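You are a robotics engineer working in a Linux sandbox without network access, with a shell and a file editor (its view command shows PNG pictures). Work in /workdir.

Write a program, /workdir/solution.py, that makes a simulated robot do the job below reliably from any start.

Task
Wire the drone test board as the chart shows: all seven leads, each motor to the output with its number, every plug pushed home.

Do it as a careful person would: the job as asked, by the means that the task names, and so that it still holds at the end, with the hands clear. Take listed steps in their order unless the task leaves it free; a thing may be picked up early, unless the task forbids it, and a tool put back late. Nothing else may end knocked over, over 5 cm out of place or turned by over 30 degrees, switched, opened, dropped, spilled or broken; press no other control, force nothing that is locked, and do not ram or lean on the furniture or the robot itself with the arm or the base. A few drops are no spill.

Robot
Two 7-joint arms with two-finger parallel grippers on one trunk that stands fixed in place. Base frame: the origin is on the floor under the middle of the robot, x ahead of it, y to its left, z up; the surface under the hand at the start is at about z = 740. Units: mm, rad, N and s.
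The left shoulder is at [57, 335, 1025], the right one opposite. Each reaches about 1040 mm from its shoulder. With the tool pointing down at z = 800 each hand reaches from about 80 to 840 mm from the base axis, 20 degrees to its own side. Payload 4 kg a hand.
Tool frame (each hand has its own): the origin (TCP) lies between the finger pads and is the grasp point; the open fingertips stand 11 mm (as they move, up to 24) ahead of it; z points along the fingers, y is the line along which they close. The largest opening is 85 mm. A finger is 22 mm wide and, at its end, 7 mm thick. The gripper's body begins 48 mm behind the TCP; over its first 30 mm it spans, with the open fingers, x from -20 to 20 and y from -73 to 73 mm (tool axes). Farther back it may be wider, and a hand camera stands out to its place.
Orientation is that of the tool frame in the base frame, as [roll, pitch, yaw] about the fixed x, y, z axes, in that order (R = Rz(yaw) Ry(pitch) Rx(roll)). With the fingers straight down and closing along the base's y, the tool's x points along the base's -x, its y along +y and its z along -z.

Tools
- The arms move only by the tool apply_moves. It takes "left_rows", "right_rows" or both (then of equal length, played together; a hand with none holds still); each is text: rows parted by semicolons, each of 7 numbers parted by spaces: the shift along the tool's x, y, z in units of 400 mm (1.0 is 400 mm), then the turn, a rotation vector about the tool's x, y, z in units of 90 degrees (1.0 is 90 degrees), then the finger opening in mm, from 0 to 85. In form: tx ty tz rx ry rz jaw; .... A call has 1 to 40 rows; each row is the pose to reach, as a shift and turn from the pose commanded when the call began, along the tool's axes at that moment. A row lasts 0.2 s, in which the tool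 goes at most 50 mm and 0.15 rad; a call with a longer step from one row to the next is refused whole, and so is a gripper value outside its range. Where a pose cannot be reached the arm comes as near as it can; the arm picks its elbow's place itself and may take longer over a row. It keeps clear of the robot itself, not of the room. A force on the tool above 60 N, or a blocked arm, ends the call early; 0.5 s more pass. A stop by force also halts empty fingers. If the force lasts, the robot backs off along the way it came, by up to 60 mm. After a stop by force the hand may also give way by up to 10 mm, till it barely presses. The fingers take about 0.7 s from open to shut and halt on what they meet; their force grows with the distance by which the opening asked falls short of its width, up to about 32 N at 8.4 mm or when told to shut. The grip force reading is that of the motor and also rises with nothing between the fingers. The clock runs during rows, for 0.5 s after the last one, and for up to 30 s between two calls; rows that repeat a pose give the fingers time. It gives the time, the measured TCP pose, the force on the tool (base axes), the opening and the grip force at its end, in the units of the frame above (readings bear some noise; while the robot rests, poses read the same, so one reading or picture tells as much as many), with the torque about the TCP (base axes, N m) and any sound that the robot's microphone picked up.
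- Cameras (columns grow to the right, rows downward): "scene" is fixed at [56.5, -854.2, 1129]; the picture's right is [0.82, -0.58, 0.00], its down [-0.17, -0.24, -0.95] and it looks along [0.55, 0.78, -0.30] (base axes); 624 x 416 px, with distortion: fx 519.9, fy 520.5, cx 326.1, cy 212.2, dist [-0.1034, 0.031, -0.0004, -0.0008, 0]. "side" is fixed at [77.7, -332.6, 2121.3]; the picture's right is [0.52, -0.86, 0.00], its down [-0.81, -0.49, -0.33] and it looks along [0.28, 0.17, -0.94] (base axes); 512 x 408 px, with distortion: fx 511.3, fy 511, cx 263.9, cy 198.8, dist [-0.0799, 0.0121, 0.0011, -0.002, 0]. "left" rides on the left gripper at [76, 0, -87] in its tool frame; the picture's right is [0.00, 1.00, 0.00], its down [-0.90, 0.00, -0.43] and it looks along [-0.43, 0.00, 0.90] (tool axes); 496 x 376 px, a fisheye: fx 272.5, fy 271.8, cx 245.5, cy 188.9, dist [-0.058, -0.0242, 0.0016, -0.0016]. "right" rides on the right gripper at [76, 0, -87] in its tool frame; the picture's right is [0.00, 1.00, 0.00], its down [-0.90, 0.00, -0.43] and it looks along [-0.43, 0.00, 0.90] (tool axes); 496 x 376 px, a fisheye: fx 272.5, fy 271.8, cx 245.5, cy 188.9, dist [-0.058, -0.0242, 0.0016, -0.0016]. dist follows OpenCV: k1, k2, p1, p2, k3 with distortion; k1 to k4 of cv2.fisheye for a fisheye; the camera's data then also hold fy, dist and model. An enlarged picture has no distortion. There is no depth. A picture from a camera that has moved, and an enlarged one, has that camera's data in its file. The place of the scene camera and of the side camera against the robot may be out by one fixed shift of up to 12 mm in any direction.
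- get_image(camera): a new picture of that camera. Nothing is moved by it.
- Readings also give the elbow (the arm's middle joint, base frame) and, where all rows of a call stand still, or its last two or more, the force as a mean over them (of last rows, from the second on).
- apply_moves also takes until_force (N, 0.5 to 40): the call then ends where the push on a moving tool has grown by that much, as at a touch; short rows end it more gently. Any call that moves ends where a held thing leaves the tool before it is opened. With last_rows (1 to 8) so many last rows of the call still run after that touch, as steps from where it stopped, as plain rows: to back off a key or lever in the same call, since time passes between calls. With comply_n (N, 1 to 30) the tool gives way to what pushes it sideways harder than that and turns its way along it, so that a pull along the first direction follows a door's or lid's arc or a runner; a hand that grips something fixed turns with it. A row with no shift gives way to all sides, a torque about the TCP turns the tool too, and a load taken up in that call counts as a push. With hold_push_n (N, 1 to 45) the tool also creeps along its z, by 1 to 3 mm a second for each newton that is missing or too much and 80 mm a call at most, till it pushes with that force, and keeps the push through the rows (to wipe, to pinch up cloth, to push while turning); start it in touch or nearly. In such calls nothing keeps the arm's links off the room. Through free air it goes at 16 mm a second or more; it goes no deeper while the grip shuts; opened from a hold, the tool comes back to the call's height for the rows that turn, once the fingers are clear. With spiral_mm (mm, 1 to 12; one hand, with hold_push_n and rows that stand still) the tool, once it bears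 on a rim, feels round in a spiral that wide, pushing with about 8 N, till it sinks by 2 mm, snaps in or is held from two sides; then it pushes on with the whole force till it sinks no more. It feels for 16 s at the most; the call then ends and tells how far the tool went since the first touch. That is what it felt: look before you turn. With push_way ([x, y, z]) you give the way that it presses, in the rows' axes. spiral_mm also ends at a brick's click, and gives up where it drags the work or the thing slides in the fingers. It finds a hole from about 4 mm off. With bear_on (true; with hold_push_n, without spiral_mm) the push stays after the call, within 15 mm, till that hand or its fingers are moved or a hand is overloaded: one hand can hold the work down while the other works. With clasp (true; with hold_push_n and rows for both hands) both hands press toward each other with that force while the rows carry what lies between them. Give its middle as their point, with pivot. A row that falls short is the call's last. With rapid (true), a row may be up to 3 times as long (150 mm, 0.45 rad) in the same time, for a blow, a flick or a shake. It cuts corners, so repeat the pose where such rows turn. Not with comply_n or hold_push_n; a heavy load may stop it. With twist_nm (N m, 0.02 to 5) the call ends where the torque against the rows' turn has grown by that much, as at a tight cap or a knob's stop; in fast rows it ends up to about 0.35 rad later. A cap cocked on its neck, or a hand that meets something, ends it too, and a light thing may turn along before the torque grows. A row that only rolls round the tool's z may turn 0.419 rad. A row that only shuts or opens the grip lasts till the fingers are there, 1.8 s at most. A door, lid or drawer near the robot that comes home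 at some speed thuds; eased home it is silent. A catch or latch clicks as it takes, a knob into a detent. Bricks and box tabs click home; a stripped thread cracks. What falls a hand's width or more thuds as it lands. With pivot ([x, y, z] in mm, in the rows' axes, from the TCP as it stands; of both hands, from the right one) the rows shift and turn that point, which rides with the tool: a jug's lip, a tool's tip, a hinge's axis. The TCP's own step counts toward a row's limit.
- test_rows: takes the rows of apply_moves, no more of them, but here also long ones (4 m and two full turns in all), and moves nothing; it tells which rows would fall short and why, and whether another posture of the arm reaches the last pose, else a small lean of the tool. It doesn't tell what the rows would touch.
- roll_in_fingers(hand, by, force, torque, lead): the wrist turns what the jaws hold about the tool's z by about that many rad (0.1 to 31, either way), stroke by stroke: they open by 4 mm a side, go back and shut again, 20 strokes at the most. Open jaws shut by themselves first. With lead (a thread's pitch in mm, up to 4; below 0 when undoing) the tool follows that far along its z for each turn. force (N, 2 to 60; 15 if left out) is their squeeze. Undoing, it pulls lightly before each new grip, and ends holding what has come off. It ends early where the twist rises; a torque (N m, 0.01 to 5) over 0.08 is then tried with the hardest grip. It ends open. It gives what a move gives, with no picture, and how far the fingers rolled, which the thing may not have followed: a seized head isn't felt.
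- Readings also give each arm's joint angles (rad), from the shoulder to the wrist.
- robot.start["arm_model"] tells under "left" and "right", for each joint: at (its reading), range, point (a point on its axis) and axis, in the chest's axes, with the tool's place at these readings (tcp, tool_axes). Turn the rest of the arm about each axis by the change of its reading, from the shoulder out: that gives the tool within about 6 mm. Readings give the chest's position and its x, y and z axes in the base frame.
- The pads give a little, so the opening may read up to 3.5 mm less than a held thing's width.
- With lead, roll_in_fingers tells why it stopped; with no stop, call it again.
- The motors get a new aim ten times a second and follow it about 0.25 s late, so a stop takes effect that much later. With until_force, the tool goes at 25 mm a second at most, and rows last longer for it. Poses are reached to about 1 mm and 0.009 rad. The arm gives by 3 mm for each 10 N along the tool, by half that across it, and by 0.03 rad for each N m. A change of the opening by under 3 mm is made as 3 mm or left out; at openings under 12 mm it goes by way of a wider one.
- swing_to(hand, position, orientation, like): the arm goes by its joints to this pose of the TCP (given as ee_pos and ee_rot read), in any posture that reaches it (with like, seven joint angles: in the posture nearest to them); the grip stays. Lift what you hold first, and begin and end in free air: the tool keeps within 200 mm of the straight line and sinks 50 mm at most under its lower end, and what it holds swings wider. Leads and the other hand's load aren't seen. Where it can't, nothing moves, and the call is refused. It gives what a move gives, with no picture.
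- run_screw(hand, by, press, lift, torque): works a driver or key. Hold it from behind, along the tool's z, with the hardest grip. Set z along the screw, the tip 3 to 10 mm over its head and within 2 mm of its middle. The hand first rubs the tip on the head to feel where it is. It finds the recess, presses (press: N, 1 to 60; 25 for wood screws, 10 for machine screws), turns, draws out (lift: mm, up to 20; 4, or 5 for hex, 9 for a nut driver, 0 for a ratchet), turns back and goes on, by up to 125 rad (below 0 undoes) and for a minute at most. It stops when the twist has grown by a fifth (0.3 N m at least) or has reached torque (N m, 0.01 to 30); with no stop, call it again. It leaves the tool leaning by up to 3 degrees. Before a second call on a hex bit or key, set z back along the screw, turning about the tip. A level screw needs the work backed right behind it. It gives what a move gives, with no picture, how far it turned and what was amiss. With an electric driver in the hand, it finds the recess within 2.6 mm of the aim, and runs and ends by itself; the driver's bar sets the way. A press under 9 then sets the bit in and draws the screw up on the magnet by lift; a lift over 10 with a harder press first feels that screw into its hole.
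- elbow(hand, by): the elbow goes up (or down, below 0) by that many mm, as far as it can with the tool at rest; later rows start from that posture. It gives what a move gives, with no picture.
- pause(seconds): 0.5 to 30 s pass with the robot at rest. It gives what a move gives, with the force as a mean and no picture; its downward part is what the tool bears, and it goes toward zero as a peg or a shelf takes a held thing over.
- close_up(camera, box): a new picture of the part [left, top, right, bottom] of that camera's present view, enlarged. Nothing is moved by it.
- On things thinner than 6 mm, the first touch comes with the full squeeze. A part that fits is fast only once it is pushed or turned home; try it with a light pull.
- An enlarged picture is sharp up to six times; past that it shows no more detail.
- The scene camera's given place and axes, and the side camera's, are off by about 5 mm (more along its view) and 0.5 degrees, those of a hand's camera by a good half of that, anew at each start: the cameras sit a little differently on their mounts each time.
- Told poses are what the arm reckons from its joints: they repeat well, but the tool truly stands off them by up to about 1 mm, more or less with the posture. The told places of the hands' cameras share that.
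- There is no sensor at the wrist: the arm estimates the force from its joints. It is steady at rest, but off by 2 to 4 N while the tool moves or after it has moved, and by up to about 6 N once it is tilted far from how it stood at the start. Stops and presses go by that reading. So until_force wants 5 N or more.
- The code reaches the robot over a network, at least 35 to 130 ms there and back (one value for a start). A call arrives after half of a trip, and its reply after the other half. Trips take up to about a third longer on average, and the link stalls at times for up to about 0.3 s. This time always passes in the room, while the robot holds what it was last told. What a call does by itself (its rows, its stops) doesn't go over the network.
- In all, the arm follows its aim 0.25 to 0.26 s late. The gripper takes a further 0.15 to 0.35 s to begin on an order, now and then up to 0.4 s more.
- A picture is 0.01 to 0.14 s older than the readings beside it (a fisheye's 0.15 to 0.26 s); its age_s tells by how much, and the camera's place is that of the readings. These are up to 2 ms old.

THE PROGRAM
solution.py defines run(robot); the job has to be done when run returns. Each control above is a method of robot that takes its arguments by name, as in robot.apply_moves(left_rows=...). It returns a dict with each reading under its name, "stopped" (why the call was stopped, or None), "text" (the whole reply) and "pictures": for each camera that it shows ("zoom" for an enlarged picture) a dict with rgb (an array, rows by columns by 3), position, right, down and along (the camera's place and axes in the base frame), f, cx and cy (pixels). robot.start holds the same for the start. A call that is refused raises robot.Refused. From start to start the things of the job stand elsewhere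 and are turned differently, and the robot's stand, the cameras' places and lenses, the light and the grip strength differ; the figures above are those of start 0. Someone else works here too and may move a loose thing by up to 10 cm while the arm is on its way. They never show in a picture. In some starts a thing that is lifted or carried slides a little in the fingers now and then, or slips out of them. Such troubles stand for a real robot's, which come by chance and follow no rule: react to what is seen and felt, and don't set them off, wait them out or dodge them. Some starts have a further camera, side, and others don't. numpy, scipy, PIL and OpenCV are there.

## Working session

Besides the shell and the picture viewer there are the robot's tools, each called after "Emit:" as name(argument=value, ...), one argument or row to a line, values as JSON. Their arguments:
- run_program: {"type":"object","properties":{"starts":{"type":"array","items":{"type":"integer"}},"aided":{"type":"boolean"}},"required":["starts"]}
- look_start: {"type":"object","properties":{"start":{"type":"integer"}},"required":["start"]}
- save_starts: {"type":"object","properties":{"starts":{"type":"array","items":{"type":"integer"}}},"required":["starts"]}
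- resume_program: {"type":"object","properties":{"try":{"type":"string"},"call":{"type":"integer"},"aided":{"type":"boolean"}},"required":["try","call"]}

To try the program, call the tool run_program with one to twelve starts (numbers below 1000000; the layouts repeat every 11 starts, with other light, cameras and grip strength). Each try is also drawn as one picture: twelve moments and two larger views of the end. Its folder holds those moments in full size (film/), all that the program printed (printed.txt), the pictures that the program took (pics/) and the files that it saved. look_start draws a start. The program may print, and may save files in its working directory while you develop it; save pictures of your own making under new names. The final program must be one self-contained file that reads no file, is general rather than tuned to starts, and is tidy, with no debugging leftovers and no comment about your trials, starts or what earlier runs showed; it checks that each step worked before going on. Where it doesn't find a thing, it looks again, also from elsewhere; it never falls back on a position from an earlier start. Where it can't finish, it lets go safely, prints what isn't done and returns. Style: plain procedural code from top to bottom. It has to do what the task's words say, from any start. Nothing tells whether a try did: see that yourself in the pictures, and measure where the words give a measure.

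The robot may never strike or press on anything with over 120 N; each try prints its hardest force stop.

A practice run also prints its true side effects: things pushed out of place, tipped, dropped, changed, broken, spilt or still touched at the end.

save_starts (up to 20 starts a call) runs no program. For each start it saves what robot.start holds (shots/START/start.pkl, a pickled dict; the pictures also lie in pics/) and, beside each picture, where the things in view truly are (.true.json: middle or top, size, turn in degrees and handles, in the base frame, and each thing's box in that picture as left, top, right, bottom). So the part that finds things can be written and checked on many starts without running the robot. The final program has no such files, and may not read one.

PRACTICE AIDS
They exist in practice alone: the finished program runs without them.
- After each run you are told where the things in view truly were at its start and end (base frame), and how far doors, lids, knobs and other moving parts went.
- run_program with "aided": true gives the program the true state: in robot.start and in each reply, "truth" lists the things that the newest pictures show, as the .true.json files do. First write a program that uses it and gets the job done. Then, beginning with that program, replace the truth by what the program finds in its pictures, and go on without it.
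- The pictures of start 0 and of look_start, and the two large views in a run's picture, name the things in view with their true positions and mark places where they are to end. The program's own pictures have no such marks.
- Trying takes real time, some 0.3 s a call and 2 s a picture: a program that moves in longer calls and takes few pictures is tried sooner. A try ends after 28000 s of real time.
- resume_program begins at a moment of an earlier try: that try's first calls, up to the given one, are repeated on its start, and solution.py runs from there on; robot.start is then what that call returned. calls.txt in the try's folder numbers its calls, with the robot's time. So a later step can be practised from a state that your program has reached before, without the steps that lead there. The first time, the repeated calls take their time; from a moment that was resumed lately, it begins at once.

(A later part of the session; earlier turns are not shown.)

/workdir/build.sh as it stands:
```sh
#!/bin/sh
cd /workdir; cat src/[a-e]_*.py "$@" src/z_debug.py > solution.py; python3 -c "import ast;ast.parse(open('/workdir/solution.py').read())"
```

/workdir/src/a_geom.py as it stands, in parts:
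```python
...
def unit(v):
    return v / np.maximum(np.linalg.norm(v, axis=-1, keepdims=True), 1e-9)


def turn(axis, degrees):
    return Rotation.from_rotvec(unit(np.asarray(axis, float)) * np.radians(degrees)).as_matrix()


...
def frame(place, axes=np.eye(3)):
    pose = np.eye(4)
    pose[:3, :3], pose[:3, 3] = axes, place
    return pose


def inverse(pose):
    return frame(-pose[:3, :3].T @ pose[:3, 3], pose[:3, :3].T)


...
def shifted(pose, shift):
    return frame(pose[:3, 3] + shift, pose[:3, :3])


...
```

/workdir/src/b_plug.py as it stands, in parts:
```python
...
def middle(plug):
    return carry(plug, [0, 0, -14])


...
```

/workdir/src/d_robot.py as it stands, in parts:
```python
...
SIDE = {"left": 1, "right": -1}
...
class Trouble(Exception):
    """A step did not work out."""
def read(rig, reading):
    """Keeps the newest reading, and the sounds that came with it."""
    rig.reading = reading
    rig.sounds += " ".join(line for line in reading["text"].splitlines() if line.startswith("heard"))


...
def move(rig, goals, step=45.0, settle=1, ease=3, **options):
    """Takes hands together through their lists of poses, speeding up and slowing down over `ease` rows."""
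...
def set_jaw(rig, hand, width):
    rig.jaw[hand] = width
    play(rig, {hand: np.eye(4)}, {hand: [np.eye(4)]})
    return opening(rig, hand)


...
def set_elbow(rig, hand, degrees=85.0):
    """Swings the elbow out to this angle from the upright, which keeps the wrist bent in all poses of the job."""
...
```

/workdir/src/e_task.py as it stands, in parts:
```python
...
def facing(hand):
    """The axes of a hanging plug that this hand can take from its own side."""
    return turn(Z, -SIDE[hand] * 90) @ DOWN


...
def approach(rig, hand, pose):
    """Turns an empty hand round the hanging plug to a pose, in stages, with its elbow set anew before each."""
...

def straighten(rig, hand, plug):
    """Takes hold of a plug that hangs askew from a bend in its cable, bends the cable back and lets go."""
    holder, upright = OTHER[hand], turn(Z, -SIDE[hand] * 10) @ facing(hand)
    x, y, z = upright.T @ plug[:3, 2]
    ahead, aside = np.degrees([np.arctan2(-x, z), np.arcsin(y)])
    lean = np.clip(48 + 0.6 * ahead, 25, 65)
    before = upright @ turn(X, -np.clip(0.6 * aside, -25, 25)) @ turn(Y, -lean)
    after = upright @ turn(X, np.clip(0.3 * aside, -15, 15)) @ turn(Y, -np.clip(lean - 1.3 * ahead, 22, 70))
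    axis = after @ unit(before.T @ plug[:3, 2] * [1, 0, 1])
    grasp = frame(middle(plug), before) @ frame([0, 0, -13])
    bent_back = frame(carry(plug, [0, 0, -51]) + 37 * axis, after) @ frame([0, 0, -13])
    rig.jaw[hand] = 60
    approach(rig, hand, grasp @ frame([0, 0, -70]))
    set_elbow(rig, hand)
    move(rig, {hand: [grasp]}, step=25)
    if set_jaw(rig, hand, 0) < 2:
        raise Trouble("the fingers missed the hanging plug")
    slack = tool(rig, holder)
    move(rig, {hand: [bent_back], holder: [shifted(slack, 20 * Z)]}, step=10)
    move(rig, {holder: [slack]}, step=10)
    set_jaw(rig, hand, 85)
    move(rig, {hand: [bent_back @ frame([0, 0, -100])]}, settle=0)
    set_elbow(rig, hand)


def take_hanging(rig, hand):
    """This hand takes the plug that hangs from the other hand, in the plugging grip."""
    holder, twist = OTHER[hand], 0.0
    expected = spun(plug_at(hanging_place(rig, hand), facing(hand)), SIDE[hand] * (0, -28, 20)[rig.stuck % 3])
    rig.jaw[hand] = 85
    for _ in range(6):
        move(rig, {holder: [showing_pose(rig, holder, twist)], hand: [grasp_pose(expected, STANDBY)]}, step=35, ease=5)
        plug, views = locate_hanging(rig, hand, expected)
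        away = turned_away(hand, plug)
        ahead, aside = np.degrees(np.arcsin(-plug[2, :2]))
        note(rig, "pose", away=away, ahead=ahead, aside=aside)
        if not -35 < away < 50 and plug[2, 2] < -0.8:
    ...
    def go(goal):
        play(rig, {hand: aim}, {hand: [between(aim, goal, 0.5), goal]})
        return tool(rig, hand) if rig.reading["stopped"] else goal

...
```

View /workdir/v/a.png

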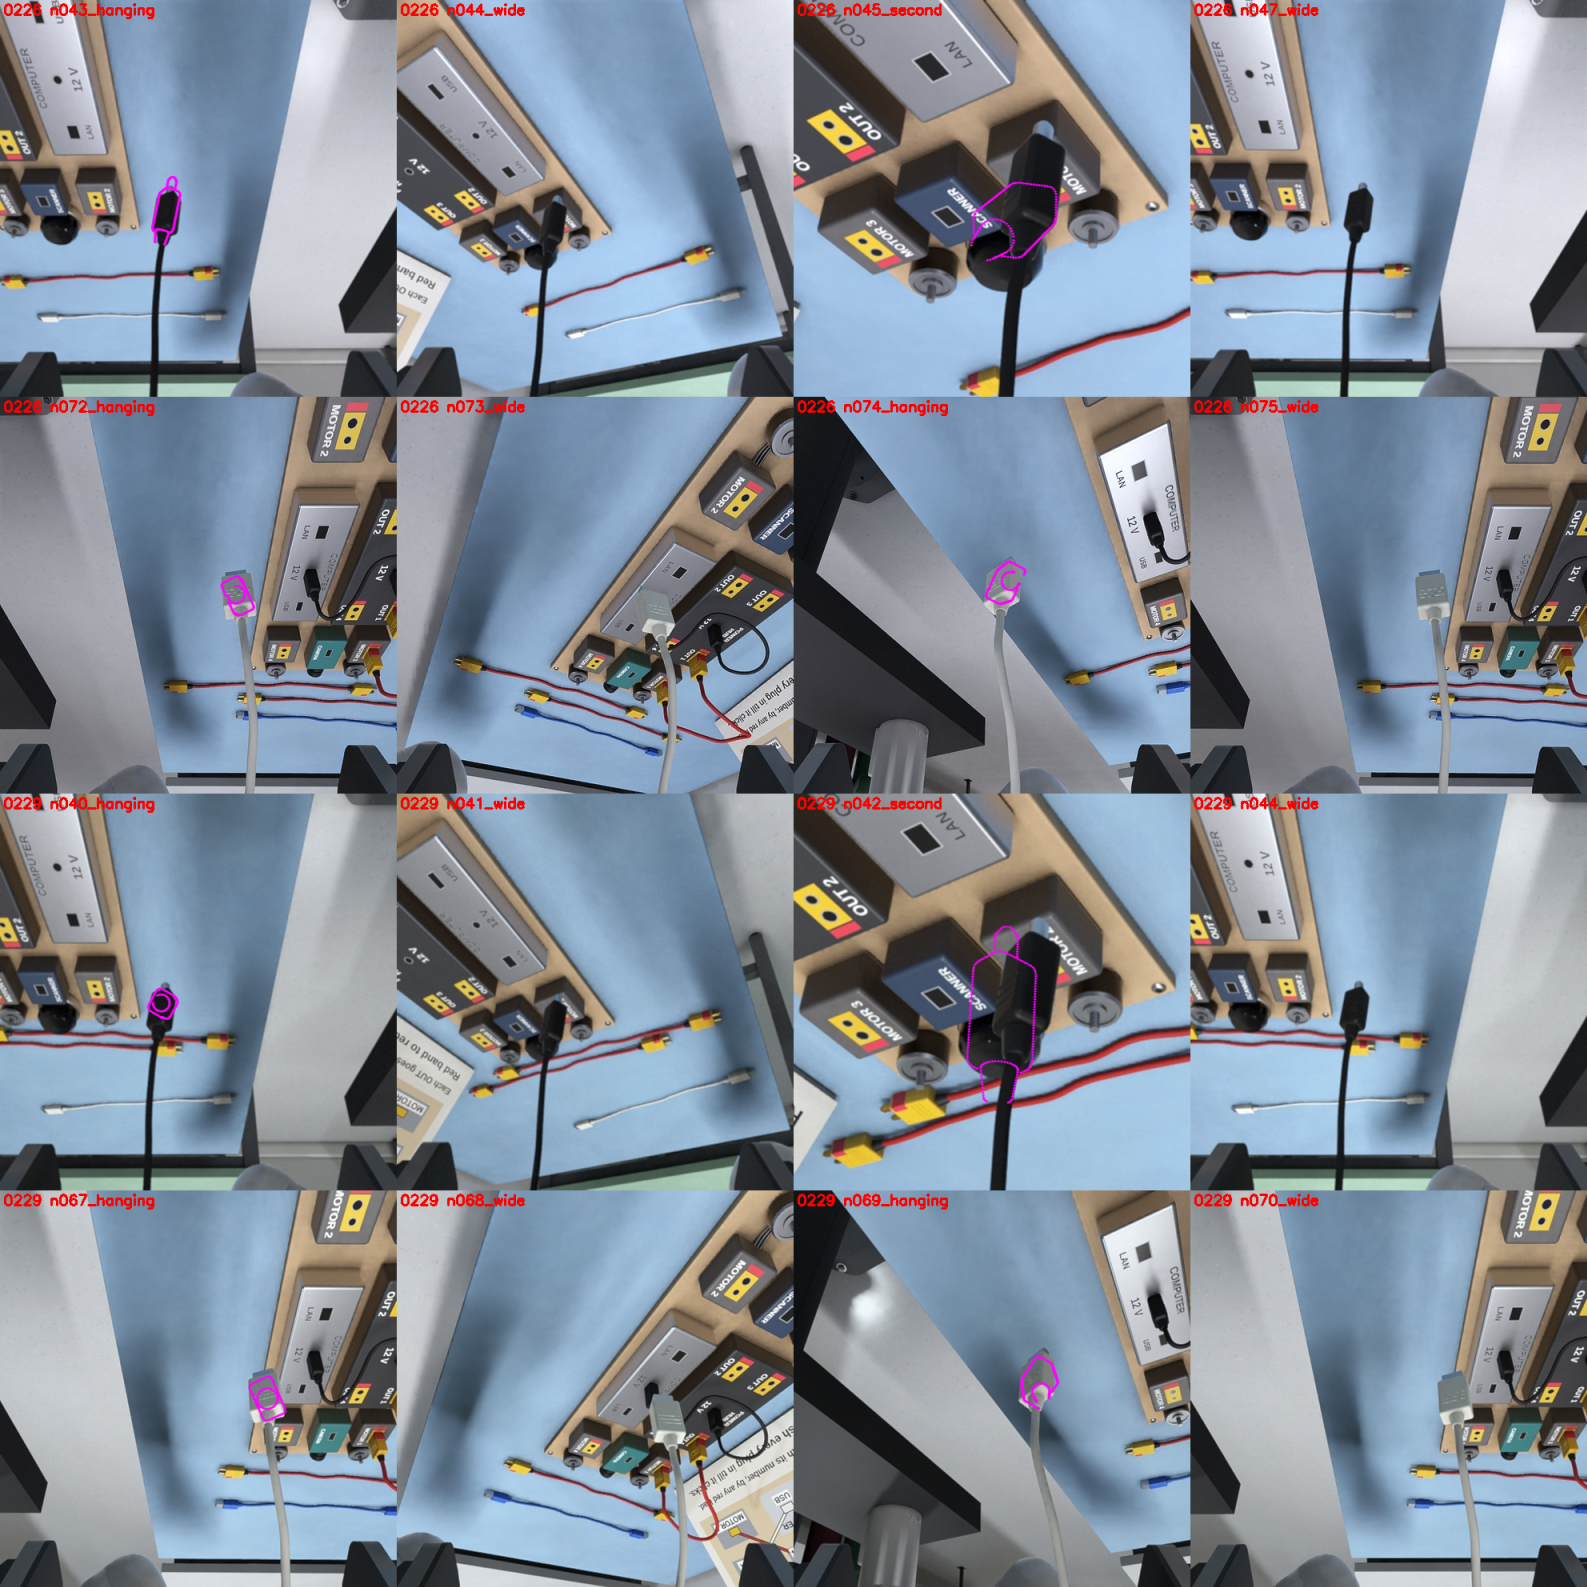

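```bash
cd /workdir; cat > dev/pushes.py <<'E'
import re,sys,glob,numpy as np
def arr(s): return [float(v) for v in s.split()]
for f in sys.argv[1:]:
    cur=None
    for l in open(f):
        m=re.search(r'socket (.*) share=(\S+) off=\[(.*)\]',l)
        if m: cur=dict(name=m[1],off=arr(m[3]),seq=[],sp=False)
        m=re.search(r'c=(\d+) (push|spiral) tip=\[(.*?)\] force=\[(.*?)\]',l)
        if m and cur:
            t,F=arr(m[3]),arr(m[4]); cur['seq'].append('%s%.1f/%.0f'%('S' if m[2]=='spiral' else '',t[2],F[2])+('(%.1f,%.1f)'%(t[0],t[1]) if m[2]=='spiral' or not cur['seq'] else '')); cur['sp']|=m[2]=='spiral'
        m=re.search(r'c=(\d+) eased tip=\[(.*?)\]',l)
        if m and cur:
            t=arr(m[2])
            if cur['sp'] or '-a' in sys.argv[0:1]: print(f.split('/')[1][:3]+f.split('/')[1][9:],m[1],cur['name'],' '.join(cur['seq']),'end(%.1f,%.1f)'%(t[0],t[1]))
            cur=None
E
python3 dev/pushes.py runs/01[6-8]*/log.txt runs/02*/log.txt | cut -c1-220; cat runs/01[6-8]*/log.txt runs/02*/log.txt | grep -c "eased"
```

```text
0160 90 MOTOR 1 0.5/15(-0.0,0.1) S-4.3/8(-1.5,-0.1) -4.3/16 -4.5/20 -5.2/24 -9.2/23 end(-1.5,-0.1)
0160 150 OUT 3 -0.7/10(-1.0,0.3) S-4.3/2(-1.0,-0.1) -4.3/8 -4.3/13 -4.3/18 -4.3/24 -4.3/29 -4.6/35 -6.5/37 end(0.5,0.4)
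0163 82 OUT 1 -0.9/7(-0.6,-1.0) -1.0/13 S-4.4/7(-0.5,0.0) -4.3/12 -4.4/17 -4.6/22 -4.7/26 -5.0/30 -5.3/34 -10.6/32 end(0.9,0.2)
0163 96 MOTOR 1 -2.4/10(-0.7,-0.3) S-4.6/5(-0.7,0.4) -4.7/14 -4.8/19 -9.4/18 end(-0.7,0.5)
0165 90 MOTOR 1 -2.7/10(-0.6,-0.1) S-4.2/5(-0.8,0.1) -4.2/11 -4.3/18 -8.7/19 end(-0.6,-0.1)
0180 149 OUT 3 -1.4/9(-0.4,0.2) S-4.5/8(-0.2,-0.2) -4.7/14 -4.9/20 -5.8/24 -9.7/23 end(-0.2,-0.2)
0180 165 MOTOR 3 -2.2/9(-0.4,-0.3) S-4.9/1(-0.1,-0.1) -4.8/8 -4.8/14 -5.3/18 -6.0/24 -10.4/25 end(-0.3,-0.2)
0180 310 MOTOR 4 -1.0/15(-0.1,0.2) S-4.2/1(-0.1,-0.2) -4.3/8 -4.4/17 -7.8/18 -9.0/24 end(-0.2,-0.3)
0180 372 OUT 2 0.1/10(0.7,0.3) S-4.6/10(-0.4,-0.5) -4.7/16 -5.3/21 -9.6/19 end(-0.3,-0.1)
0180 456 CAMERA -2.2/10(-0.9,-0.4) S-4.3/0(-0.8,-0.5) -4.3/8 -4.8/14 -8.9/14 end(-0.7,-0.6)
0181 82 OUT 1 -1.3/9(-1.0,-0.8) S-3.9/1(-0.8,-0.3) -4.0/8 -4.0/13 -4.3/17 -5.1/22 -5.5/25 -10.2/25 end(-0.9,-0.2)
0181 174 MOTOR 3 -2.2/9(-0.6,-0.4) S-4.5/-0(-0.5,-0.1) -4.5/7 -4.7/12 -5.1/17 -6.0/22 -10.2/22 end(-0.2,-0.3)
0181 379 OUT 2 -2.8/10(0.1,0.1) S-5.1/4(0.1,0.1) -5.1/9 -4.8/16 -5.3/21 -6.3/26 -10.6/27 end(0.1,0.3)
0182 94 MOTOR 1 -2.7/9(0.1,-0.1) S-5.2/9(-0.2,0.2) -5.3/15 -5.7/20 -10.4/20 end(0.0,0.2)
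0182 328 MOTOR 4 -3.1/10(1.8,0.1) S-5.3/1(1.6,0.4) -5.2/10 -5.4/17 -6.5/23 -10.7/22 end(1.6,0.4)
0182 402 MOTOR 2 -2.9/10(-0.4,-0.3) S-4.8/-0(-0.5,0.0) -4.8/6 -5.1/14 -5.9/21 -10.1/22 end(-0.4,-0.3)
0183 79 OUT 1 -1.6/8(-0.1,-0.5) -1.7/13 S-4.3/1(-0.2,0.2) -4.3/7 -4.4/12 -4.7/16 -5.5/21 -6.4/25 -10.4/26 end(-0.0,0.2)
0183 95 MOTOR 1 0.9/13(0.1,-0.5) S-3.3/0(-1.0,0.3) -3.3/8 -3.5/14 -4.0/20 -4.7/25 -8.6/25 end(-1.0,0.3)
0183 307 OUT 4 -1.1/10(-0.3,-1.0) S-4.5/0(-0.3,-0.0) -4.5/7 -4.5/12 -4.4/16 -5.5/22 -10.2/22 end(-0.4,-0.1)
0183 322 MOTOR 4 -3.0/10(-0.5,0.2) S-4.5/-0(-0.4,0.1) -4.2/8 -4.3/16 -4.8/22 -9.2/21 end(-0.6,0.2)
0183 386 OUT 2 1.4/13(0.9,0.0) S-3.4/0(-2.0,0.3) -3.4/7 -3.6/13 -4.2/18 -4.8/23 -8.8/24 end(-1.9,0.3)
0184 78 OUT 1 -1.4/8(-0.3,-0.9) -1.5/12 S-4.5/-1(-0.3,0.0) -4.5/5 -4.6/9 -5.0/14 -5.5/19 -10.4/18 end(-0.2,-0.0)
0184 466 OUT 4 -1.2/9(-0.9,-0.5) S-4.2/0(-0.8,-0.4) -4.2/8 -4.3/12 -4.6/16 -5.1/20 -9.9/21 end(-0.6,-0.1)
0184 650 USB -1.3/9(-0.2,-1.2) S-5.1/-1(0.2,-0.5) -5.2/4 -5.1/12 -5.5/16 -9.4/19 end(0.2,-0.5)
0184 664 CAMERA -2.0/11(-0.3,-0.3) S-5.9/0(3.1,0.1) -5.9/9 -6.2/15 -10.6/14 end(2.7,0.2)
0185 96 MOTOR 1 -2.2/9(-0.1,0.1) S-4.4/-2(-0.2,0.0) -4.5/7 -4.4/13 -4.9/18 -5.4/23 -9.4/23 end(-0.2,0.1)
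0185 225 OUT 3 0.7/12(-0.1,0.1) S-3.8/1(-1.4,0.2) -3.7/8 -3.8/14 -3.8/17 -4.6/22 -9.1/22 end(-1.4,0.1)
0185 387 MOTOR 4 0.6/15(0.9,-0.5) S-4.1/1(-0.3,0.1) -4.1/12 -4.3/18 -5.1/24 -9.1/24 end(-0.5,0.2)
02010 189 OUT 3 1.0/12(0.1,0.4) S-3.8/6(-2.3,0.0) -3.8/13 -4.1/18 -4.6/23 -9.2/23 end(-1.8,-0.1)
02010 293 OUT 3 -0.1/11(-0.8,0.7) S-3.9/2(-0.9,-0.2) -3.9/8 -3.9/13 -4.1/18 -4.7/23 -9.1/22 end(-0.5,-0.2)
02010 639 MOTOR 4 -2.3/9(-0.3,0.2) S-4.6/10(-0.3,-0.2) -4.7/17 -5.5/22 -9.4/23 end(-0.4,-0.2)
02010 838 OUT 2 -1.1/10(-1.0,-0.1) S-3.8/11(-0.9,0.0) -3.9/16 -4.8/22 -9.2/20 end(-1.0,-0.2)
0206 84 OUT 1 1.0/12(0.5,-0.8) S-3.6/0(-3.0,0.4) -3.7/6 -3.5/11 -3.8/18 -4.4/22 -9.1/22 end(-2.5,0.2)
0206 242 OUT 1 -1.2/7(0.1,-0.9) -1.4/12 S-4.7/-2(-0.3,0.3) -4.6/6 -4.6/10 -4.8/14 -5.5/20 -6.2/22 -10.0/23 end(-0.3,0.2)
0206 409 OUT 3 0.1/12(-0.8,0.6) S-3.3/-0(-0.7,-0.2) -3.3/7 -3.4/13 -3.7/17 -4.7/23 -9.2/21 end(-0.5,-0.7)
0206 535 OUT 3 -0.1/11(-0.6,0.3) S-3.5/6(-0.8,-0.3) -3.2/13 -4.2/19 -8.5/19 end(-0.7,-0.7)
0206 551 MOTOR 3 -1.1/9(0.0,-0.5) S-4.2/-0(-0.2,0.3) -4.2/7 -4.2/13 -5.0/18 -5.6/22 -10.0/23 end(-0.2,0.2)
0206 732 MOTOR 4 -2.6/9(-0.4,-0.2) S-4.1/-3(-0.3,-0.1) -4.1/7 -4.3/14 -5.2/21 -9.1/21 end(-0.3,-0.0)
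0206 890 MOTOR 2 -0.5/13(0.5,0.2) S-4.8/-1(-0.4,0.3) -4.8/8 -4.9/14 -5.8/21 -10.3/20 end(-0.2,0.1)
0206 1072 LAN -0.2/12(-0.2,0.3) S-7.0/-0(-1.8,-0.2) -7.1/7 -7.5/13 -12.1/14 end(-1.9,-0.2)
0206 1095 SCANNER 3.8/18(-3.4,-6.8) S-3.1/-10(-1.9,0.2) -3.3/-4 -6.1/-2 -7.8/3 -12.5/2 end(-1.7,0.0)
0206 1307 CAMERA -1.9/10(0.0,0.4) S-4.0/-0(-0.1,-0.1) -4.0/8 -4.3/14 -8.3/16 end(0.2,0.3)
0207 603 OUT 4 -1.3/9(-0.2,-0.3) S-3.6/-2(-0.5,0.2) -3.7/5 -4.1/10 -4.7/14 -5.4/20 -9.8/20 end(-0.2,0.3)
0207 618 MOTOR 4 -3.0/9(1.3,-0.4) S-5.1/-0(1.1,-0.0) -5.1/8 -5.5/17 -6.3/24 -10.3/24 end(1.2,0.1)
0208 102 OUT 1 -1.4/7(-0.5,-0.8) -1.5/13 S-5.1/-1(-0.5,0.3) -5.1/5 -5.0/10 -5.1/15 -5.6/21 -10.3/21 end(-0.5,-0.1)
0208 362 OUT 4 -1.3/10(-0.5,-0.5) S-4.2/1(-0.2,-0.0) -4.2/7 -4.2/12 -4.7/17 -5.6/21 -10.0/22 end(-0.1,0.2)
0209 97 MOTOR 1 -2.0/11(0.1,0.0) S-3.9/7(-0.1,-0.5) -4.0/14 -4.8/20 -9.2/19 end(0.2,-0.1)
0209 163 OUT 3 -0.4/11(-0.4,0.6) S-3.9/6(-0.2,-0.0) -4.1/12 -4.3/18 -4.6/23 -9.3/22 end(-0.1,-0.1)
0209 268 OUT 3 0.3/12(-0.2,1.4) S-3.4/0(-0.4,-0.0) -3.4/7 -3.5/12 -3.7/16 -4.4/20 -9.0/20 end(-0.2,0.1)
0209 382 computer 12 V 0.6/14(-0.3,0.0) S-4.8/2(-3.5,-0.3) -4.7/9 -5.0/15 -8.7/16 end(-3.2,-0.3)
0209 506 OUT 4 -1.9/10(-0.7,-0.6) S-4.8/7(-0.6,-0.1) -5.3/13 -6.0/18 -6.5/23 -10.6/26 end(-0.6,0.2)
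0209 733 CAMERA -2.8/9(0.1,0.2) S-3.9/-1(0.2,0.1) -4.0/7 -4.1/13 -8.2/15 end(0.3,-0.0)
0209 800 LAN 0.8/13(0.0,-0.0) S-6.1/-0(-2.4,-0.1) -6.1/6 -6.7/12 -11.1/12 end(-2.5,0.1)
0216 89 OUT 1 -1.2/9(-0.4,-0.4) S-3.9/-0(-0.4,0.1) -3.9/6 -3.8/12 -3.9/17 -4.8/21 -5.3/24 -9.8/25 end(-0.3,0.4)
0226 352 USB -3.1/10(-0.1,-0.2) S-4.8/1(-0.0,-0.1) -4.7/6 -4.9/14 -9.8/12 end(-0.0,-0.2)
0229 116 OUT 1 -1.6/7(-0.8,-0.8) -1.6/11 S-4.9/-0(-0.8,-0.0) -4.9/5 -5.0/10 -5.3/16 -5.8/19 -7.1/18 -10.3/27 end(-0.8,-0.0)
0229 130 MOTOR 1 -2.2/10(0.2,-0.3) S-3.9/11(0.4,-0.3) -4.2/19 -4.9/23 -9.4/22 end(0.2,-0.1)
0229 360 CAMERA -2.3/10(0.3,-0.1) S-4.4/0(0.2,-0.3) -4.4/10 -4.7/16 -8.8/17 end(0.2,-0.4)
175
```

```bash
cd /workdir; python3 - <<'E'
s=open('src/e_task.py').read()
old=s[s.index('def straighten('):s.index('def take_hanging(')]
new='''def straighten(rig, hand, plug):
    """Takes hold of a plug that hangs askew from a bend in its cable, bends the taut cable the other way and lets go."""
    upright = turn(Z, -SIDE[hand] * 10) @ facing(hand)
    x, y, z = upright.T @ plug[:3, 2]
    ahead, aside = kink = np.degrees([np.arctan2(-x, z), np.arcsin(y)])
    over_ahead, over_aside = unit(kink) * min(0.9 * np.linalg.norm(kink), 25)
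    lean = np.clip(48 + 0.6 * ahead, 28, 65)
    grasp = frame(middle(plug), upright @ turn(X, -np.clip(0.6 * aside, -25, 25)) @ turn(Y, -lean)) @ frame([0, 0, -13])
    root = frame(13 * Z - 21 * turn(Y, lean - ahead) @ Z)
    slant = max(lean - ahead - over_ahead, 18)
    axes = upright @ turn(X, 0.5 * over_aside) @ turn(Y, -np.clip(slant, 25, 60))
    way = axes @ turn(Y, slant) @ turn(X, -over_aside) @ Z
    bent = frame(middle(plug) + 251 * Z + 225 * way, axes) @ inverse(root)
    straight = frame(middle(plug) + 21 * Z, upright @ turn(Y, -min(lean - ahead, 60))) @ inverse(root)
    rig.jaw[hand] = 60
    approach(rig, hand, grasp @ frame([0, 0, -70]))
    set_elbow(rig, hand)
    move(rig, {hand: [grasp]}, step=25)
    if set_jaw(rig, hand, 0) < 2:
        raise Trouble("the fingers missed the hanging plug")
    move(rig, {hand: [bent]}, step=20)
    move(rig, {hand: [shifted(bent, 30 * way)]}, step=2.5, until_force=5)
    move(rig, {hand: [bent, straight]}, step=20)
    set_jaw(rig, hand, 85)
    move(rig, {hand: [straight @ frame([0, 0, -100])]}, settle=0)
    set_elbow(rig, hand)


'''
s=s.replace(old,new)
s=s.replace("SIDE[hand] * (0, -28, 20)[rig.stuck % 3])","SIDE[hand] * (-14, -30, 8)[rig.stuck % 3])")
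open('src/e_task.py','w').write(s)
E
./build.sh
```

```text
(no output)
```

Emit:
run_program(
  starts=[4,5,7,8,10,6],
  aided=true,
)

```text
start 4: the program ran to its end; ended at 1287 s after 805 calls; force stops 0; side effects: none; picture: runs/023_start4/film.png
truly, at the start (base frame, mm): red power lead middle [548.0, 176.0, 743.0]; yellow power plug middle [404.0, 186.0, 745.0], turned -94.0 degrees; yellow power plug middle [691.0, 166.0, 745.0], turned -94.0 degrees; red power lead middle [646.0, -308.0, 743.0]; yellow power plug middle [507.0, -269.0, 745.0], turned -106.0 degrees; yellow power plug middle [785.0, -347.0, 745.0], turned -106.0 degrees; red power lead middle [567.0, 238.0, 743.0]; yellow power plug middle [423.0, 230.0, 745.0], turned -87.0 degrees; yellow power plug middle [711.0, 245.0, 745.0], turned -87.0 degrees; red power lead middle [554.0, -345.0, 743.0]; yellow power plug middle [410.0, -345.0, 745.0], turned -90.0 degrees; yellow power plug middle [698.0, -345.0, 745.0], turned -90.0 degrees; black barrel lead middle [567.0, 288.0, 743.0]; black barrel plug middle [423.0, 286.0, 745.0], turned -89.0 degrees; black barrel plug middle [711.0, 291.0, 745.0], turned -89.0 degrees; blue network lead middle [674.0, -434.0, 744.0]
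truly, at the end (base frame, mm): red power lead middle [603.0, -144.0, 844.0]; yellow power plug middle [615.0, -106.0, 789.0], turned 90.0 degrees; yellow power plug middle [551.0, -178.0, 789.0], turned 90.0 degrees; red power lead middle [648.0, -306.0, 743.0]; yellow power plug middle [510.0, -264.0, 745.0], turned -107.0 degrees; yellow power plug middle [786.0, -347.0, 745.0], turned -106.0 degrees; red power lead middle [672.0, 42.0, 866.0]; yellow power plug middle [659.0, 78.0, 789.0], turned 90.0 degrees; yellow power plug middle [659.0, 6.0, 789.0], turned 90.0 degrees; red power lead middle [667.0, -140.0, 867.0]; yellow power plug middle [659.0, -178.0, 789.0], turned 90.0 degrees; yellow power plug middle [659.0, -106.0, 789.0], turned 90.0 degrees; black barrel lead middle [604.0, -53.0, 866.0]; black barrel plug middle [553.0, -50.0, 789.0], turned 90.0 degrees; black barrel plug middle [637.0, -50.0, 789.0], turned 90.0 degrees; blue network lead middle [587.0, 32.0, 864.0]
OUT 3 to MOTOR 3: the fingers missed the plug
OUT 4 to MOTOR 4: the fingers had no room beside the plug
OUT 2 to MOTOR 2: the fingers had no room beside the plug
OUT 2 to MOTOR 2: the fingers had no room beside the plug
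OUT 2 to MOTOR 2: the fingers missed the plug
OUT 2 to MOTOR 2: the fingers had no room beside the plug
OUT 2 to MOTOR 2: the fingers had no room beside the plug
OUT 2 to MOTOR 2: the fingers missed the plug
OUT 2 to MOTOR 2: the fingers had no room beside the plug
OUT 2 to MOTOR 2: the fingers had no room beside the plug
OUT 2 to MOTOR 2: the fingers had no room beside the plug
OUT 2 to MOTOR 2: the fingers had no room beside the plug
OUT 2 to MOTOR 2: the fingers had no room beside the plug
OUT 2 to MOTOR 2: the fingers had no room beside the plug
OUT 2 to MOTOR 2: the fingers had no room beside the plug
OUT 2 to MOTOR 2: the fingers missed the plug
OUT 2 to MOTOR 2: the fingers had no room beside the plug
OUT 2 to MOTOR 2: the fingers missed the plug
Not done: OUT 2 to MOTOR 2

start 5: the program ran to its end; ended at 984 s after 560 calls; force stops 0; side effects: none; picture: runs/023_start5/film.png
truly, at the start (base frame, mm): red power lead middle [575.0, 180.0, 743.0]; yellow power plug middle [431.0, 174.0, 745.0], turned -88.0 degrees; yellow power plug middle [718.0, 186.0, 745.0], turned -88.0 degrees; red power lead middle [630.0, -283.0, 743.0]; yellow power plug middle [488.0, -307.0, 745.0], turned -80.0 degrees; yellow power plug middle [772.0, -258.0, 745.0], turned -80.0 degrees; red power lead middle [647.0, 275.0, 743.0]; yellow power plug middle [503.0, 270.0, 745.0], turned -88.0 degrees; yellow power plug middle [791.0, 281.0, 745.0], turned -88.0 degrees; red power lead middle [678.0, -371.0, 743.0]; yellow power plug middle [534.0, -376.0, 745.0], turned -88.0 degrees; yellow power plug middle [822.0, -366.0, 745.0], turned -88.0 degrees; black barrel lead middle [552.0, 289.0, 743.0]; black barrel plug middle [408.0, 280.0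, 745.0], turned -86.0 degrees; black barrel plug middle [695.0, 299.0, 745.0], turned -86.0 degrees; blue network lead middle [690.0, -422.0, 744.0]
truly, at the end (base frame, mm): red power lead middle [598.0, 32.0, 854.0]; yellow power plug middle [551.0, 78.0, 789.0], turned 90.0 degrees; yellow power plug middle [615.0, 6.0, 789.0], turned 90.0 degrees; red power lead middle [664.0, 47.0, 867.0]; yellow power plug middle [659.0, 6.0, 789.0], turned 90.0 degrees; yellow power plug middle [659.0, 78.0, 789.0], turned 90.0 degrees; red power lead middle [602.0, -136.0, 846.0]; yellow power plug middle [615.0, -106.0, 789.0], turned 90.0 degrees; yellow power plug middle [551.0, -178.0, 789.0], turned 90.0 degrees; red power lead middle [667.0, -143.0, 867.0]; yellow power plug middle [658.0, -178.0, 789.0], turned 90.0 degrees; yellow power plug middle [659.0, -106.0, 789.0], turned 90.0 degrees; black barrel lead middle [603.0, -53.0, 866.0]; black barrel plug middle [553.0, -50.0, 789.0], turned 90.0 degrees; black barrel plug middle [637.0, -50.0, 789.0], turned 90.0 degrees; blue network lead middle [588.0, 35.0, 864.0]
All seven leads are plugged in.

start 7: the program ran to its end; ended at 1006 s after 573 calls; force stops 0; side effects: none; picture: runs/023_start7/film.png
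truly, at the start (base frame, mm): red power lead middle [632.0, 176.0, 743.0]; yellow power plug middle [488.0, 174.0, 745.0], turned -84.0 degrees; yellow power plug middle [775.0, 163.0, 745.0], turned -98.0 degrees; red power lead middle [659.0, -321.0, 743.0]; yellow power plug middle [521.0, -281.0, 745.0], turned -103.0 degrees; yellow power plug middle [798.0, -360.0, 745.0], turned -102.0 degrees; red power lead middle [597.0, 213.0, 743.0]; yellow power plug middle [453.0, 215.0, 745.0], turned -91.0 degrees; yellow power plug middle [741.0, 210.0, 745.0], turned -91.0 degrees; red power lead middle [646.0, -339.0, 746.0]; yellow power plug middle [510.0, -383.0, 745.0], turned -78.0 degrees; yellow power plug middle [770.0, -268.0, 746.0], turned -53.0 degrees; black barrel lead middle [667.0, 318.0, 743.0]; black barrel plug middle [526.0, 287.0, 745.0], turned -75.0 degrees; black barrel plug middle [807.0, 347.0, 745.0], turned -78.0 degrees; blue network lead middle [629.0, -439.0, 744.0]
truly, at the end (base frame, mm): red power lead middle [598.0, 33.0, 853.0]; yellow power plug middle [551.0, 78.0, 789.0], turned 90.0 degrees; yellow power plug middle [615.0, 6.0, 789.0], turned 90.0 degrees; red power lead middle [593.0, -129.0, 853.0]; yellow power plug middle [551.0, -178.0, 789.0], turned 90.0 degrees; yellow power plug middle [615.0, -106.0, 789.0], turned 90.0 degrees; red power lead middle [673.0, 42.0, 865.0]; yellow power plug middle [659.0, 78.0, 789.0], turned 90.0 degrees; yellow power plug middle [659.0, 6.0, 789.0], turned 90.0 degrees; red power lead middle [666.0, -139.0, 867.0]; yellow power plug middle [659.0, -178.0, 789.0], turned 90.0 degrees; yellow power plug middle [659.0, -105.0, 789.0], turned 90.0 degrees; black barrel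 lead middle [604.0, -52.0, 866.0]; black barrel plug middle [553.0, -50.0, 789.0], turned 90.0 degrees; black barrel plug middle [637.0, -50.0, 789.0], turned 90.0 degrees; blue network lead middle [588.0, 31.0, 864.0]
OUT 3 to MOTOR 3: the fingers had no room beside the plug
All seven leads are plugged in.

start 8: the program ran to its end; ended at 933 s after 554 calls; force stops 0; side effects: none; picture: runs/023_start8/film.png
truly, at the start (base frame, mm): red power lead middle [668.0, 196.0, 745.0]; yellow power plug middle [525.0, 203.0, 746.0], turned -99.0 degrees; yellow power plug middle [812.0, 198.0, 745.0], turned -89.0 degrees; red power lead middle [593.0, -275.0, 744.0]; yellow power plug middle [451.0, -254.0, 745.0], turned -99.0 degrees; yellow power plug middle [736.0, -294.0, 748.0], turned -97.0 degrees; red power lead middle [593.0, 201.0, 743.0]; yellow power plug middle [457.0, 156.0, 745.0], turned -78.0 degrees; yellow power plug middle [727.0, 255.0, 745.0], turned -70.0 degrees; red power lead middle [671.0, -299.0, 743.0]; yellow power plug middle [528.0, -290.0, 745.0], turned -88.0 degrees; yellow power plug middle [812.0, -329.0, 745.0], turned -105.0 degrees; black barrel lead middle [650.0, 348.0, 743.0]; black barrel plug middle [511.0, 383.0, 745.0], turned -106.0 degrees; black barrel plug middle [787.0, 305.0, 745.0], turned -111.0 degrees; blue network lead middle [636.0, -388.0, 744.0]
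truly, at the end (base frame, mm): red power lead middle [605.0, -142.0, 844.0]; yellow power plug middle [615.0, -106.0, 789.0], turned 90.0 degrees; yellow power plug middle [551.0, -178.0, 789.0], turned 90.0 degrees; red power lead middle [563.0, 39.0, 856.0]; yellow power plug middle [615.0, 6.0, 789.0], turned 90.0 degrees; yellow power plug middle [551.0, 78.0, 789.0], turned 90.0 degrees; red power lead middle [671.0, 41.0, 866.0]; yellow power plug middle [659.0, 78.0, 789.0], turned 90.0 degrees; yellow power plug middle [659.0, 6.0, 789.0], turned 90.0 degrees; red power lead middle [668.0, -144.0, 867.0]; yellow power plug middle [659.0, -178.0, 789.0], turned 90.0 degrees; yellow power plug middle [659.0, -106.0, 789.0], turned 90.0 degrees; black barrel lead middle [603.0, -51.0, 866.0]; black barrel plug middle [553.0, -50.0, 789.0], turned 90.0 degrees; black barrel plug middle [637.0, -50.0, 789.0], turned 90.0 degrees; blue network lead middle [588.0, 31.0, 864.0]
All seven leads are plugged in.

start 10: the program ran to its end; ended at 968 s after 557 calls; force stops 0; side effects: none; picture: runs/023_start10/film.png
truly, at the start (base frame, mm): red power lead middle [558.0, 186.0, 743.0]; yellow power plug middle [415.0, 165.0, 745.0], turned -82.0 degrees; yellow power plug middle [701.0, 206.0, 745.0], turned -82.0 degrees; red power lead middle [571.0, -273.0, 743.0]; yellow power plug middle [428.0, -263.0, 745.0], turned -94.0 degrees; yellow power plug middle [715.0, -284.0, 745.0], turned -94.0 degrees; red power lead middle [625.0, 241.0, 743.0]; yellow power plug middle [481.0, 246.0, 745.0], turned -92.0 degrees; yellow power plug middle [769.0, 235.0, 745.0], turned -92.0 degrees; red power lead middle [630.0, -328.0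, 745.0]; yellow power plug middle [493.0, -371.0, 745.0], turned -71.0 degrees; yellow power plug middle [770.0, -293.0, 745.0], turned -78.0 degrees; black barrel lead middle [582.0, 291.0, 743.0]; black barrel plug middle [438.0, 289.0, 745.0], turned -89.0 degrees; black barrel plug middle [726.0, 293.0, 745.0], turned -89.0 degrees; blue network lead middle [629.0, -333.0, 744.0]
truly, at the end (base frame, mm): red power lead middle [674.0, -136.0, 864.0]; yellow power plug middle [659.0, -106.0, 789.0], turned 90.0 degrees; yellow power plug middle [659.0, -178.0, 789.0], turned 90.0 degrees; red power lead middle [564.0, 38.0, 856.0]; yellow power plug middle [615.0, 6.0, 789.0], turned 90.0 degrees; yellow power plug middle [551.0, 78.0, 789.0], turned 90.0 degrees; red power lead middle [672.0, 41.0, 866.0]; yellow power plug middle [659.0, 78.0, 789.0], turned 90.0 degrees; yellow power plug middle [659.0, 6.0, 789.0], turned 90.0 degrees; red power lead middle [567.0, -159.0, 836.0]; yellow power plug middle [507.0, -150.0, 757.0], turned 172.0 degrees; yellow power plug middle [614.0, -107.0, 791.0], turned 90.0 degrees; black barrel lead middle [603.0, -53.0, 866.0]; black barrel plug middle [553.0, -50.0, 789.0], turned 90.0 degrees; black barrel plug middle [637.0, -50.0, 789.0], turned 90.0 degrees; blue network lead middle [588.0, 30.0, 864.0]
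All seven leads are plugged in.

start 6: the program ran to its end; ended at 1041 s after 565 calls; force stops 0; side effects: none; picture: runs/023_start6/film.png
truly, at the start (base frame, mm): red power lead middle [645.0, 238.0, 743.0]; yellow power plug middle [505.0, 204.0, 745.0], turned -73.0 degrees; yellow power plug middle [788.0, 257.0, 745.0], turned -86.0 degrees; red power lead middle [557.0, -303.0, 743.0]; yellow power plug middle [413.0, -304.0, 745.0], turned -90.0 degrees; yellow power plug middle [701.0, -302.0, 745.0], turned -90.0 degrees; red power lead middle [576.0, 240.0, 746.0]; yellow power plug middle [433.0, 253.0, 745.0], turned -90.0 degrees; yellow power plug middle [715.0, 205.0, 746.0], turned -109.0 degrees; red power lead middle [675.0, -354.0, 743.0]; yellow power plug middle [531.0, -340.0, 745.0], turned -95.0 degrees; yellow power plug middle [818.0, -367.0, 745.0], turned -95.0 degrees; black barrel lead middle [657.0, 305.0, 743.0]; black barrel plug middle [517.0, 273.0, 745.0], turned -77.0 degrees; black barrel plug middle [797.0, 338.0, 745.0], turned -77.0 degrees; blue network lead middle [680.0, -420.0, 744.0]
truly, at the end (base frame, mm): red power lead middle [675.0, -134.0, 863.0]; yellow power plug middle [659.0, -106.0, 789.0], turned 90.0 degrees; yellow power plug middle [659.0, -178.0, 789.0], turned 90.0 degrees; red power lead middle [666.0, 41.0, 867.0]; yellow power plug middle [659.0, 6.0, 789.0], turned 90.0 degrees; yellow power plug middle [659.0, 78.0, 789.0], turned 90.0 degrees; red power lead middle [595.0, 34.0, 855.0]; yellow power plug middle [551.0, 78.0, 789.0], turned 90.0 degrees; yellow power plug middle [615.0, 6.0, 789.0], turned 90.0 degrees; red power lead middle [592.0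, -129.0, 854.0]; yellow power plug middle [551.0, -178.0, 789.0], turned 90.0 degrees; yellow power plug middle [615.0, -106.0, 789.0], turned 90.0 degrees; black barrel lead middle [604.0, -52.0, 866.0]; black barrel plug middle [553.0, -50.0, 789.0], turned 90.0 degrees; black barrel plug middle [637.0, -50.0, 789.0], turned 90.0 degrees; blue network lead middle [588.0, 31.0, 864.0]
All seven leads are plugged in.
```

```bash
cd /workdir; grep -n -E "heard: (pop|thud|[a-z]+)" runs/023_start10/log.txt | grep -v "heard: snap$" | head; grep -E "seated|TROUBLE" runs/023_start10/log.txt | cut -c1-100; grep -E "TROUBLE|lying" runs/023_start4/log.txt | cut -c1-200 | head -30
```

```text
597:     >> heard: pop, thud
t=156.7 c=83 seated OUT 1 
t=175.3 c=97 seated MOTOR 1 
t=289.6 c=161 seated OUT 3 
t=307.5 c=175 seated MOTOR 3 
t=412.4 c=235 seated hub 12 V 
t=429.5 c=247 seated computer 12 V 
t=556.1 c=315 seated OUT 4 
t=582.8 c=330 seated MOTOR 4 
t=697.0 c=394 seated OUT 2 
t=714.4 c=407 seated MOTOR 2 
t=816.0 c=468 seated USB 
t=848.5 c=482 seated CAMERA 
t=949.6 c=544 seated LAN 
t=967.5 c=557 seated SCANNER 
n003 t=58.7 c=26 lying red at [ 410.9 -345.1  744.6] axis [-1.   -0.    0.07] yaw 0 TRUE [ 0.3  0.1 -0. ] tilt 90/86 merits=[0.97 0.98 0.99 0.25 0.25 0.44] edge=False band=-0.99
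n023 t=188.4 c=107 lying red at [ 508.9 -268.5  743.7] axis [-0.96  0.28  0.05] yaw -16 TRUE [ 1.3 -0.9  0.8] tilt 90/87 merits=[0.87 0.88 0.88 0.43 0.37 0.39] edge=False band=-0.95
t=193.7 c=110 TROUBLE the fingers missed the plug grip={'left': None, 'right': None} stuck=0
n026 t=208.2 c=121 lying red at [424.7 231.  744.7] axis [-0.99 -0.05  0.1 ] yaw 3 TRUE [ 0.1 -0.9  0.7] tilt 90/84 merits=[0.7  0.89 0.93 0.46 0.34 0.24] edge=False band=-1.01
n046 t=344.6 c=204 lying black at [424.7 285.9 743.7] axis [-1.   -0.01 -0.  ] yaw 1 TRUE [1.3 0.1 0.7] tilt 90/90 merits=[1.19 1.19 1.19 0.98 0.98 1.  ] edge=False band=-0.01
n065 t=466.8 c=278 lying red at [ 509.9 -264.2  744.5] axis [-0.95  0.31  0.06] yaw -18 TRUE [ 0.4 -0.1 -0. ] tilt 90/86 merits=[0.88 0.91 0.92 0.34 0.44 0.47] edge=False band=-0.95
t=478.9 c=284 TROUBLE the fingers had no room beside the plug grip={'left': None, 'right': None} stuck=0
n068 t=493.2 c=295 lying red at [404.9 186.3 745.7] axis [-1.    0.07  0.07] yaw -4 TRUE [-0.8 -0.3 -0.2] tilt 90/86 merits=[0.87 0.9  0.52 0.26 0.35 0.45] edge=False band=-1.08
n087 t=618.4 c=371 lying red at [ 509.9 -265.   744. ] axis [-0.95  0.3   0.05] yaw -18 TRUE [ 0.9 -0.6  0.8] tilt 90/87 merits=[0.88 0.86 0.87 0.43 0.47 0.49] edge=False band=-0.95
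t=630.3 c=377 TROUBLE the fingers had no room beside the plug grip={'left': None, 'right': None} stuck=0
n090 t=644.0 c=388 lying red at [ 509.9 -265.3  743.6] axis [-0.95  0.3   0.03] yaw -18 TRUE [ 1.4 -0.2  0.9] tilt 90/88 merits=[0.91 0.9  0.91 0.47 0.49 0.52] edge=False band=-0.96
t=655.8 c=394 TROUBLE the fingers had no room beside the plug grip={'left': None, 'right': None} stuck=1
n093 t=669.0 c=405 lying red at [ 510.  -266.   744.1] axis [-0.95  0.29  0.05] yaw -17 TRUE [ 0.9 -0.6  1. ] tilt 90/87 merits=[0.86 0.87 0.88 0.43 0.5  0.5 ] edge=False band=-0.96
t=674.2 c=408 TROUBLE the fingers missed the plug grip={'left': None, 'right': None} stuck=2
n096 t=689.1 c=419 lying red at [ 783.7 -346.2  745.2] axis [ 0.96 -0.27 -0.02] yaw -196 TRUE [-0.2  0.4  0.5] tilt 90/89 merits=[1.12 1.12 1.12 0.54 0.54 0.36] edge=False band=1.06
n097 t=695.4 c=423 lying red at [ 511.1 -263.3  743.9] axis [-0.95  0.31  0.03] yaw -18 TRUE [ 1.1 -0.3  1.1] tilt 90/88 merits=[0.91 0.9  0.89 0.44 0.52 0.49] edge=False band=-0.97
t=707.2 c=429 TROUBLE the fingers had no room beside the plug grip={'left': None, 'right': None} stuck=3
n100 t=721.6 c=440 lying red at [ 784.  -346.5  744.9] axis [ 0.96 -0.27 -0.01] yaw -196 TRUE [0.2 0.3 0.1] tilt 90/89 merits=[1.1  1.09 1.09 0.48 0.5  0.4 ] edge=False band=1.03
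n101 t=728.1 c=444 lying red at [ 510.5 -264.2  744. ] axis [-0.95  0.31  0.03] yaw -18 TRUE [ 0.9 -0.2  0.5] tilt 90/88 merits=[0.9  0.9  0.9  0.51 0.5  0.37] edge=False band=-0.97
t=740.1 c=450 TROUBLE the fingers had no room beside the plug grip={'left': None, 'right': None} stuck=4
n104 t=754.5 c=461 lying red at [ 784.2 -346.5  745.2] axis [ 0.96 -0.27 -0.01] yaw -196 TRUE [-0.2  0.2 -0.1] tilt 90/89 merits=[1.08 1.08 1.08 0.55 0.55 0.43] edge=False band=1.04
n105 t=760.8 c=465 lying red at [ 509.9 -265.7  743.9] axis [-0.95  0.3   0.03] yaw -17 TRUE [ 1.1 -0.5 -0.2] tilt 90/88 merits=[0.93 0.9  0.9  0.36 0.5  0.38] edge=False band=-0.98
t=766.0 c=468 TROUBLE the fingers missed the plug grip={'left': None, 'right': None} stuck=5
n108 t=779.9 c=479 lying red at [ 511.2 -263.1  743.8] axis [-0.94  0.33  0.04] yaw -19 TRUE [ 1.1 -0.5  1.1] tilt 90/88 merits=[0.94 0.94 0.95 0.44 0.47 0.38] edge=False band=-0.98
t=792.0 c=485 TROUBLE the fingers had no room beside the plug grip={'left': None, 'right': None} stuck=6
n111 t=806.2 c=496 lying red at [ 784.  -345.9  744.7] axis [ 0.96 -0.27 -0.01] yaw -196 TRUE [0.3 0.8 0.2] tilt 90/89 merits=[1.1  1.09 1.09 0.49 0.49 0.41] edge=False band=1.04
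n112 t=812.4 c=500 lying red at [ 510.7 -264.7  743.9] axis [-0.95  0.32  0.04] yaw -19 TRUE [ 1.1 -0.8  0.6] tilt 90/88 merits=[0.92 0.91 0.92 0.3  0.49 0.38] edge=False band=-0.98
t=824.2 c=506 TROUBLE the fingers had no room beside the plug grip={'left': None, 'right': None} stuck=7
n115 t=838.3 c=517 lying white at [469.  369.6 745.9] axis [-1.   -0.05 -0.07] yaw 3 merits=[1.07 1.1  1.07 0.52 0.49 0.38] edge=False band=-0.01
n134 t=953.7 c=589 lying blue at [ 530.6 -431.3  745.3] axis [-1.    0.02 -0.01] yaw -1 merits=[1.11 1.12 1.1  0.72 0.71 0.73] edge=False band=-0.02
```

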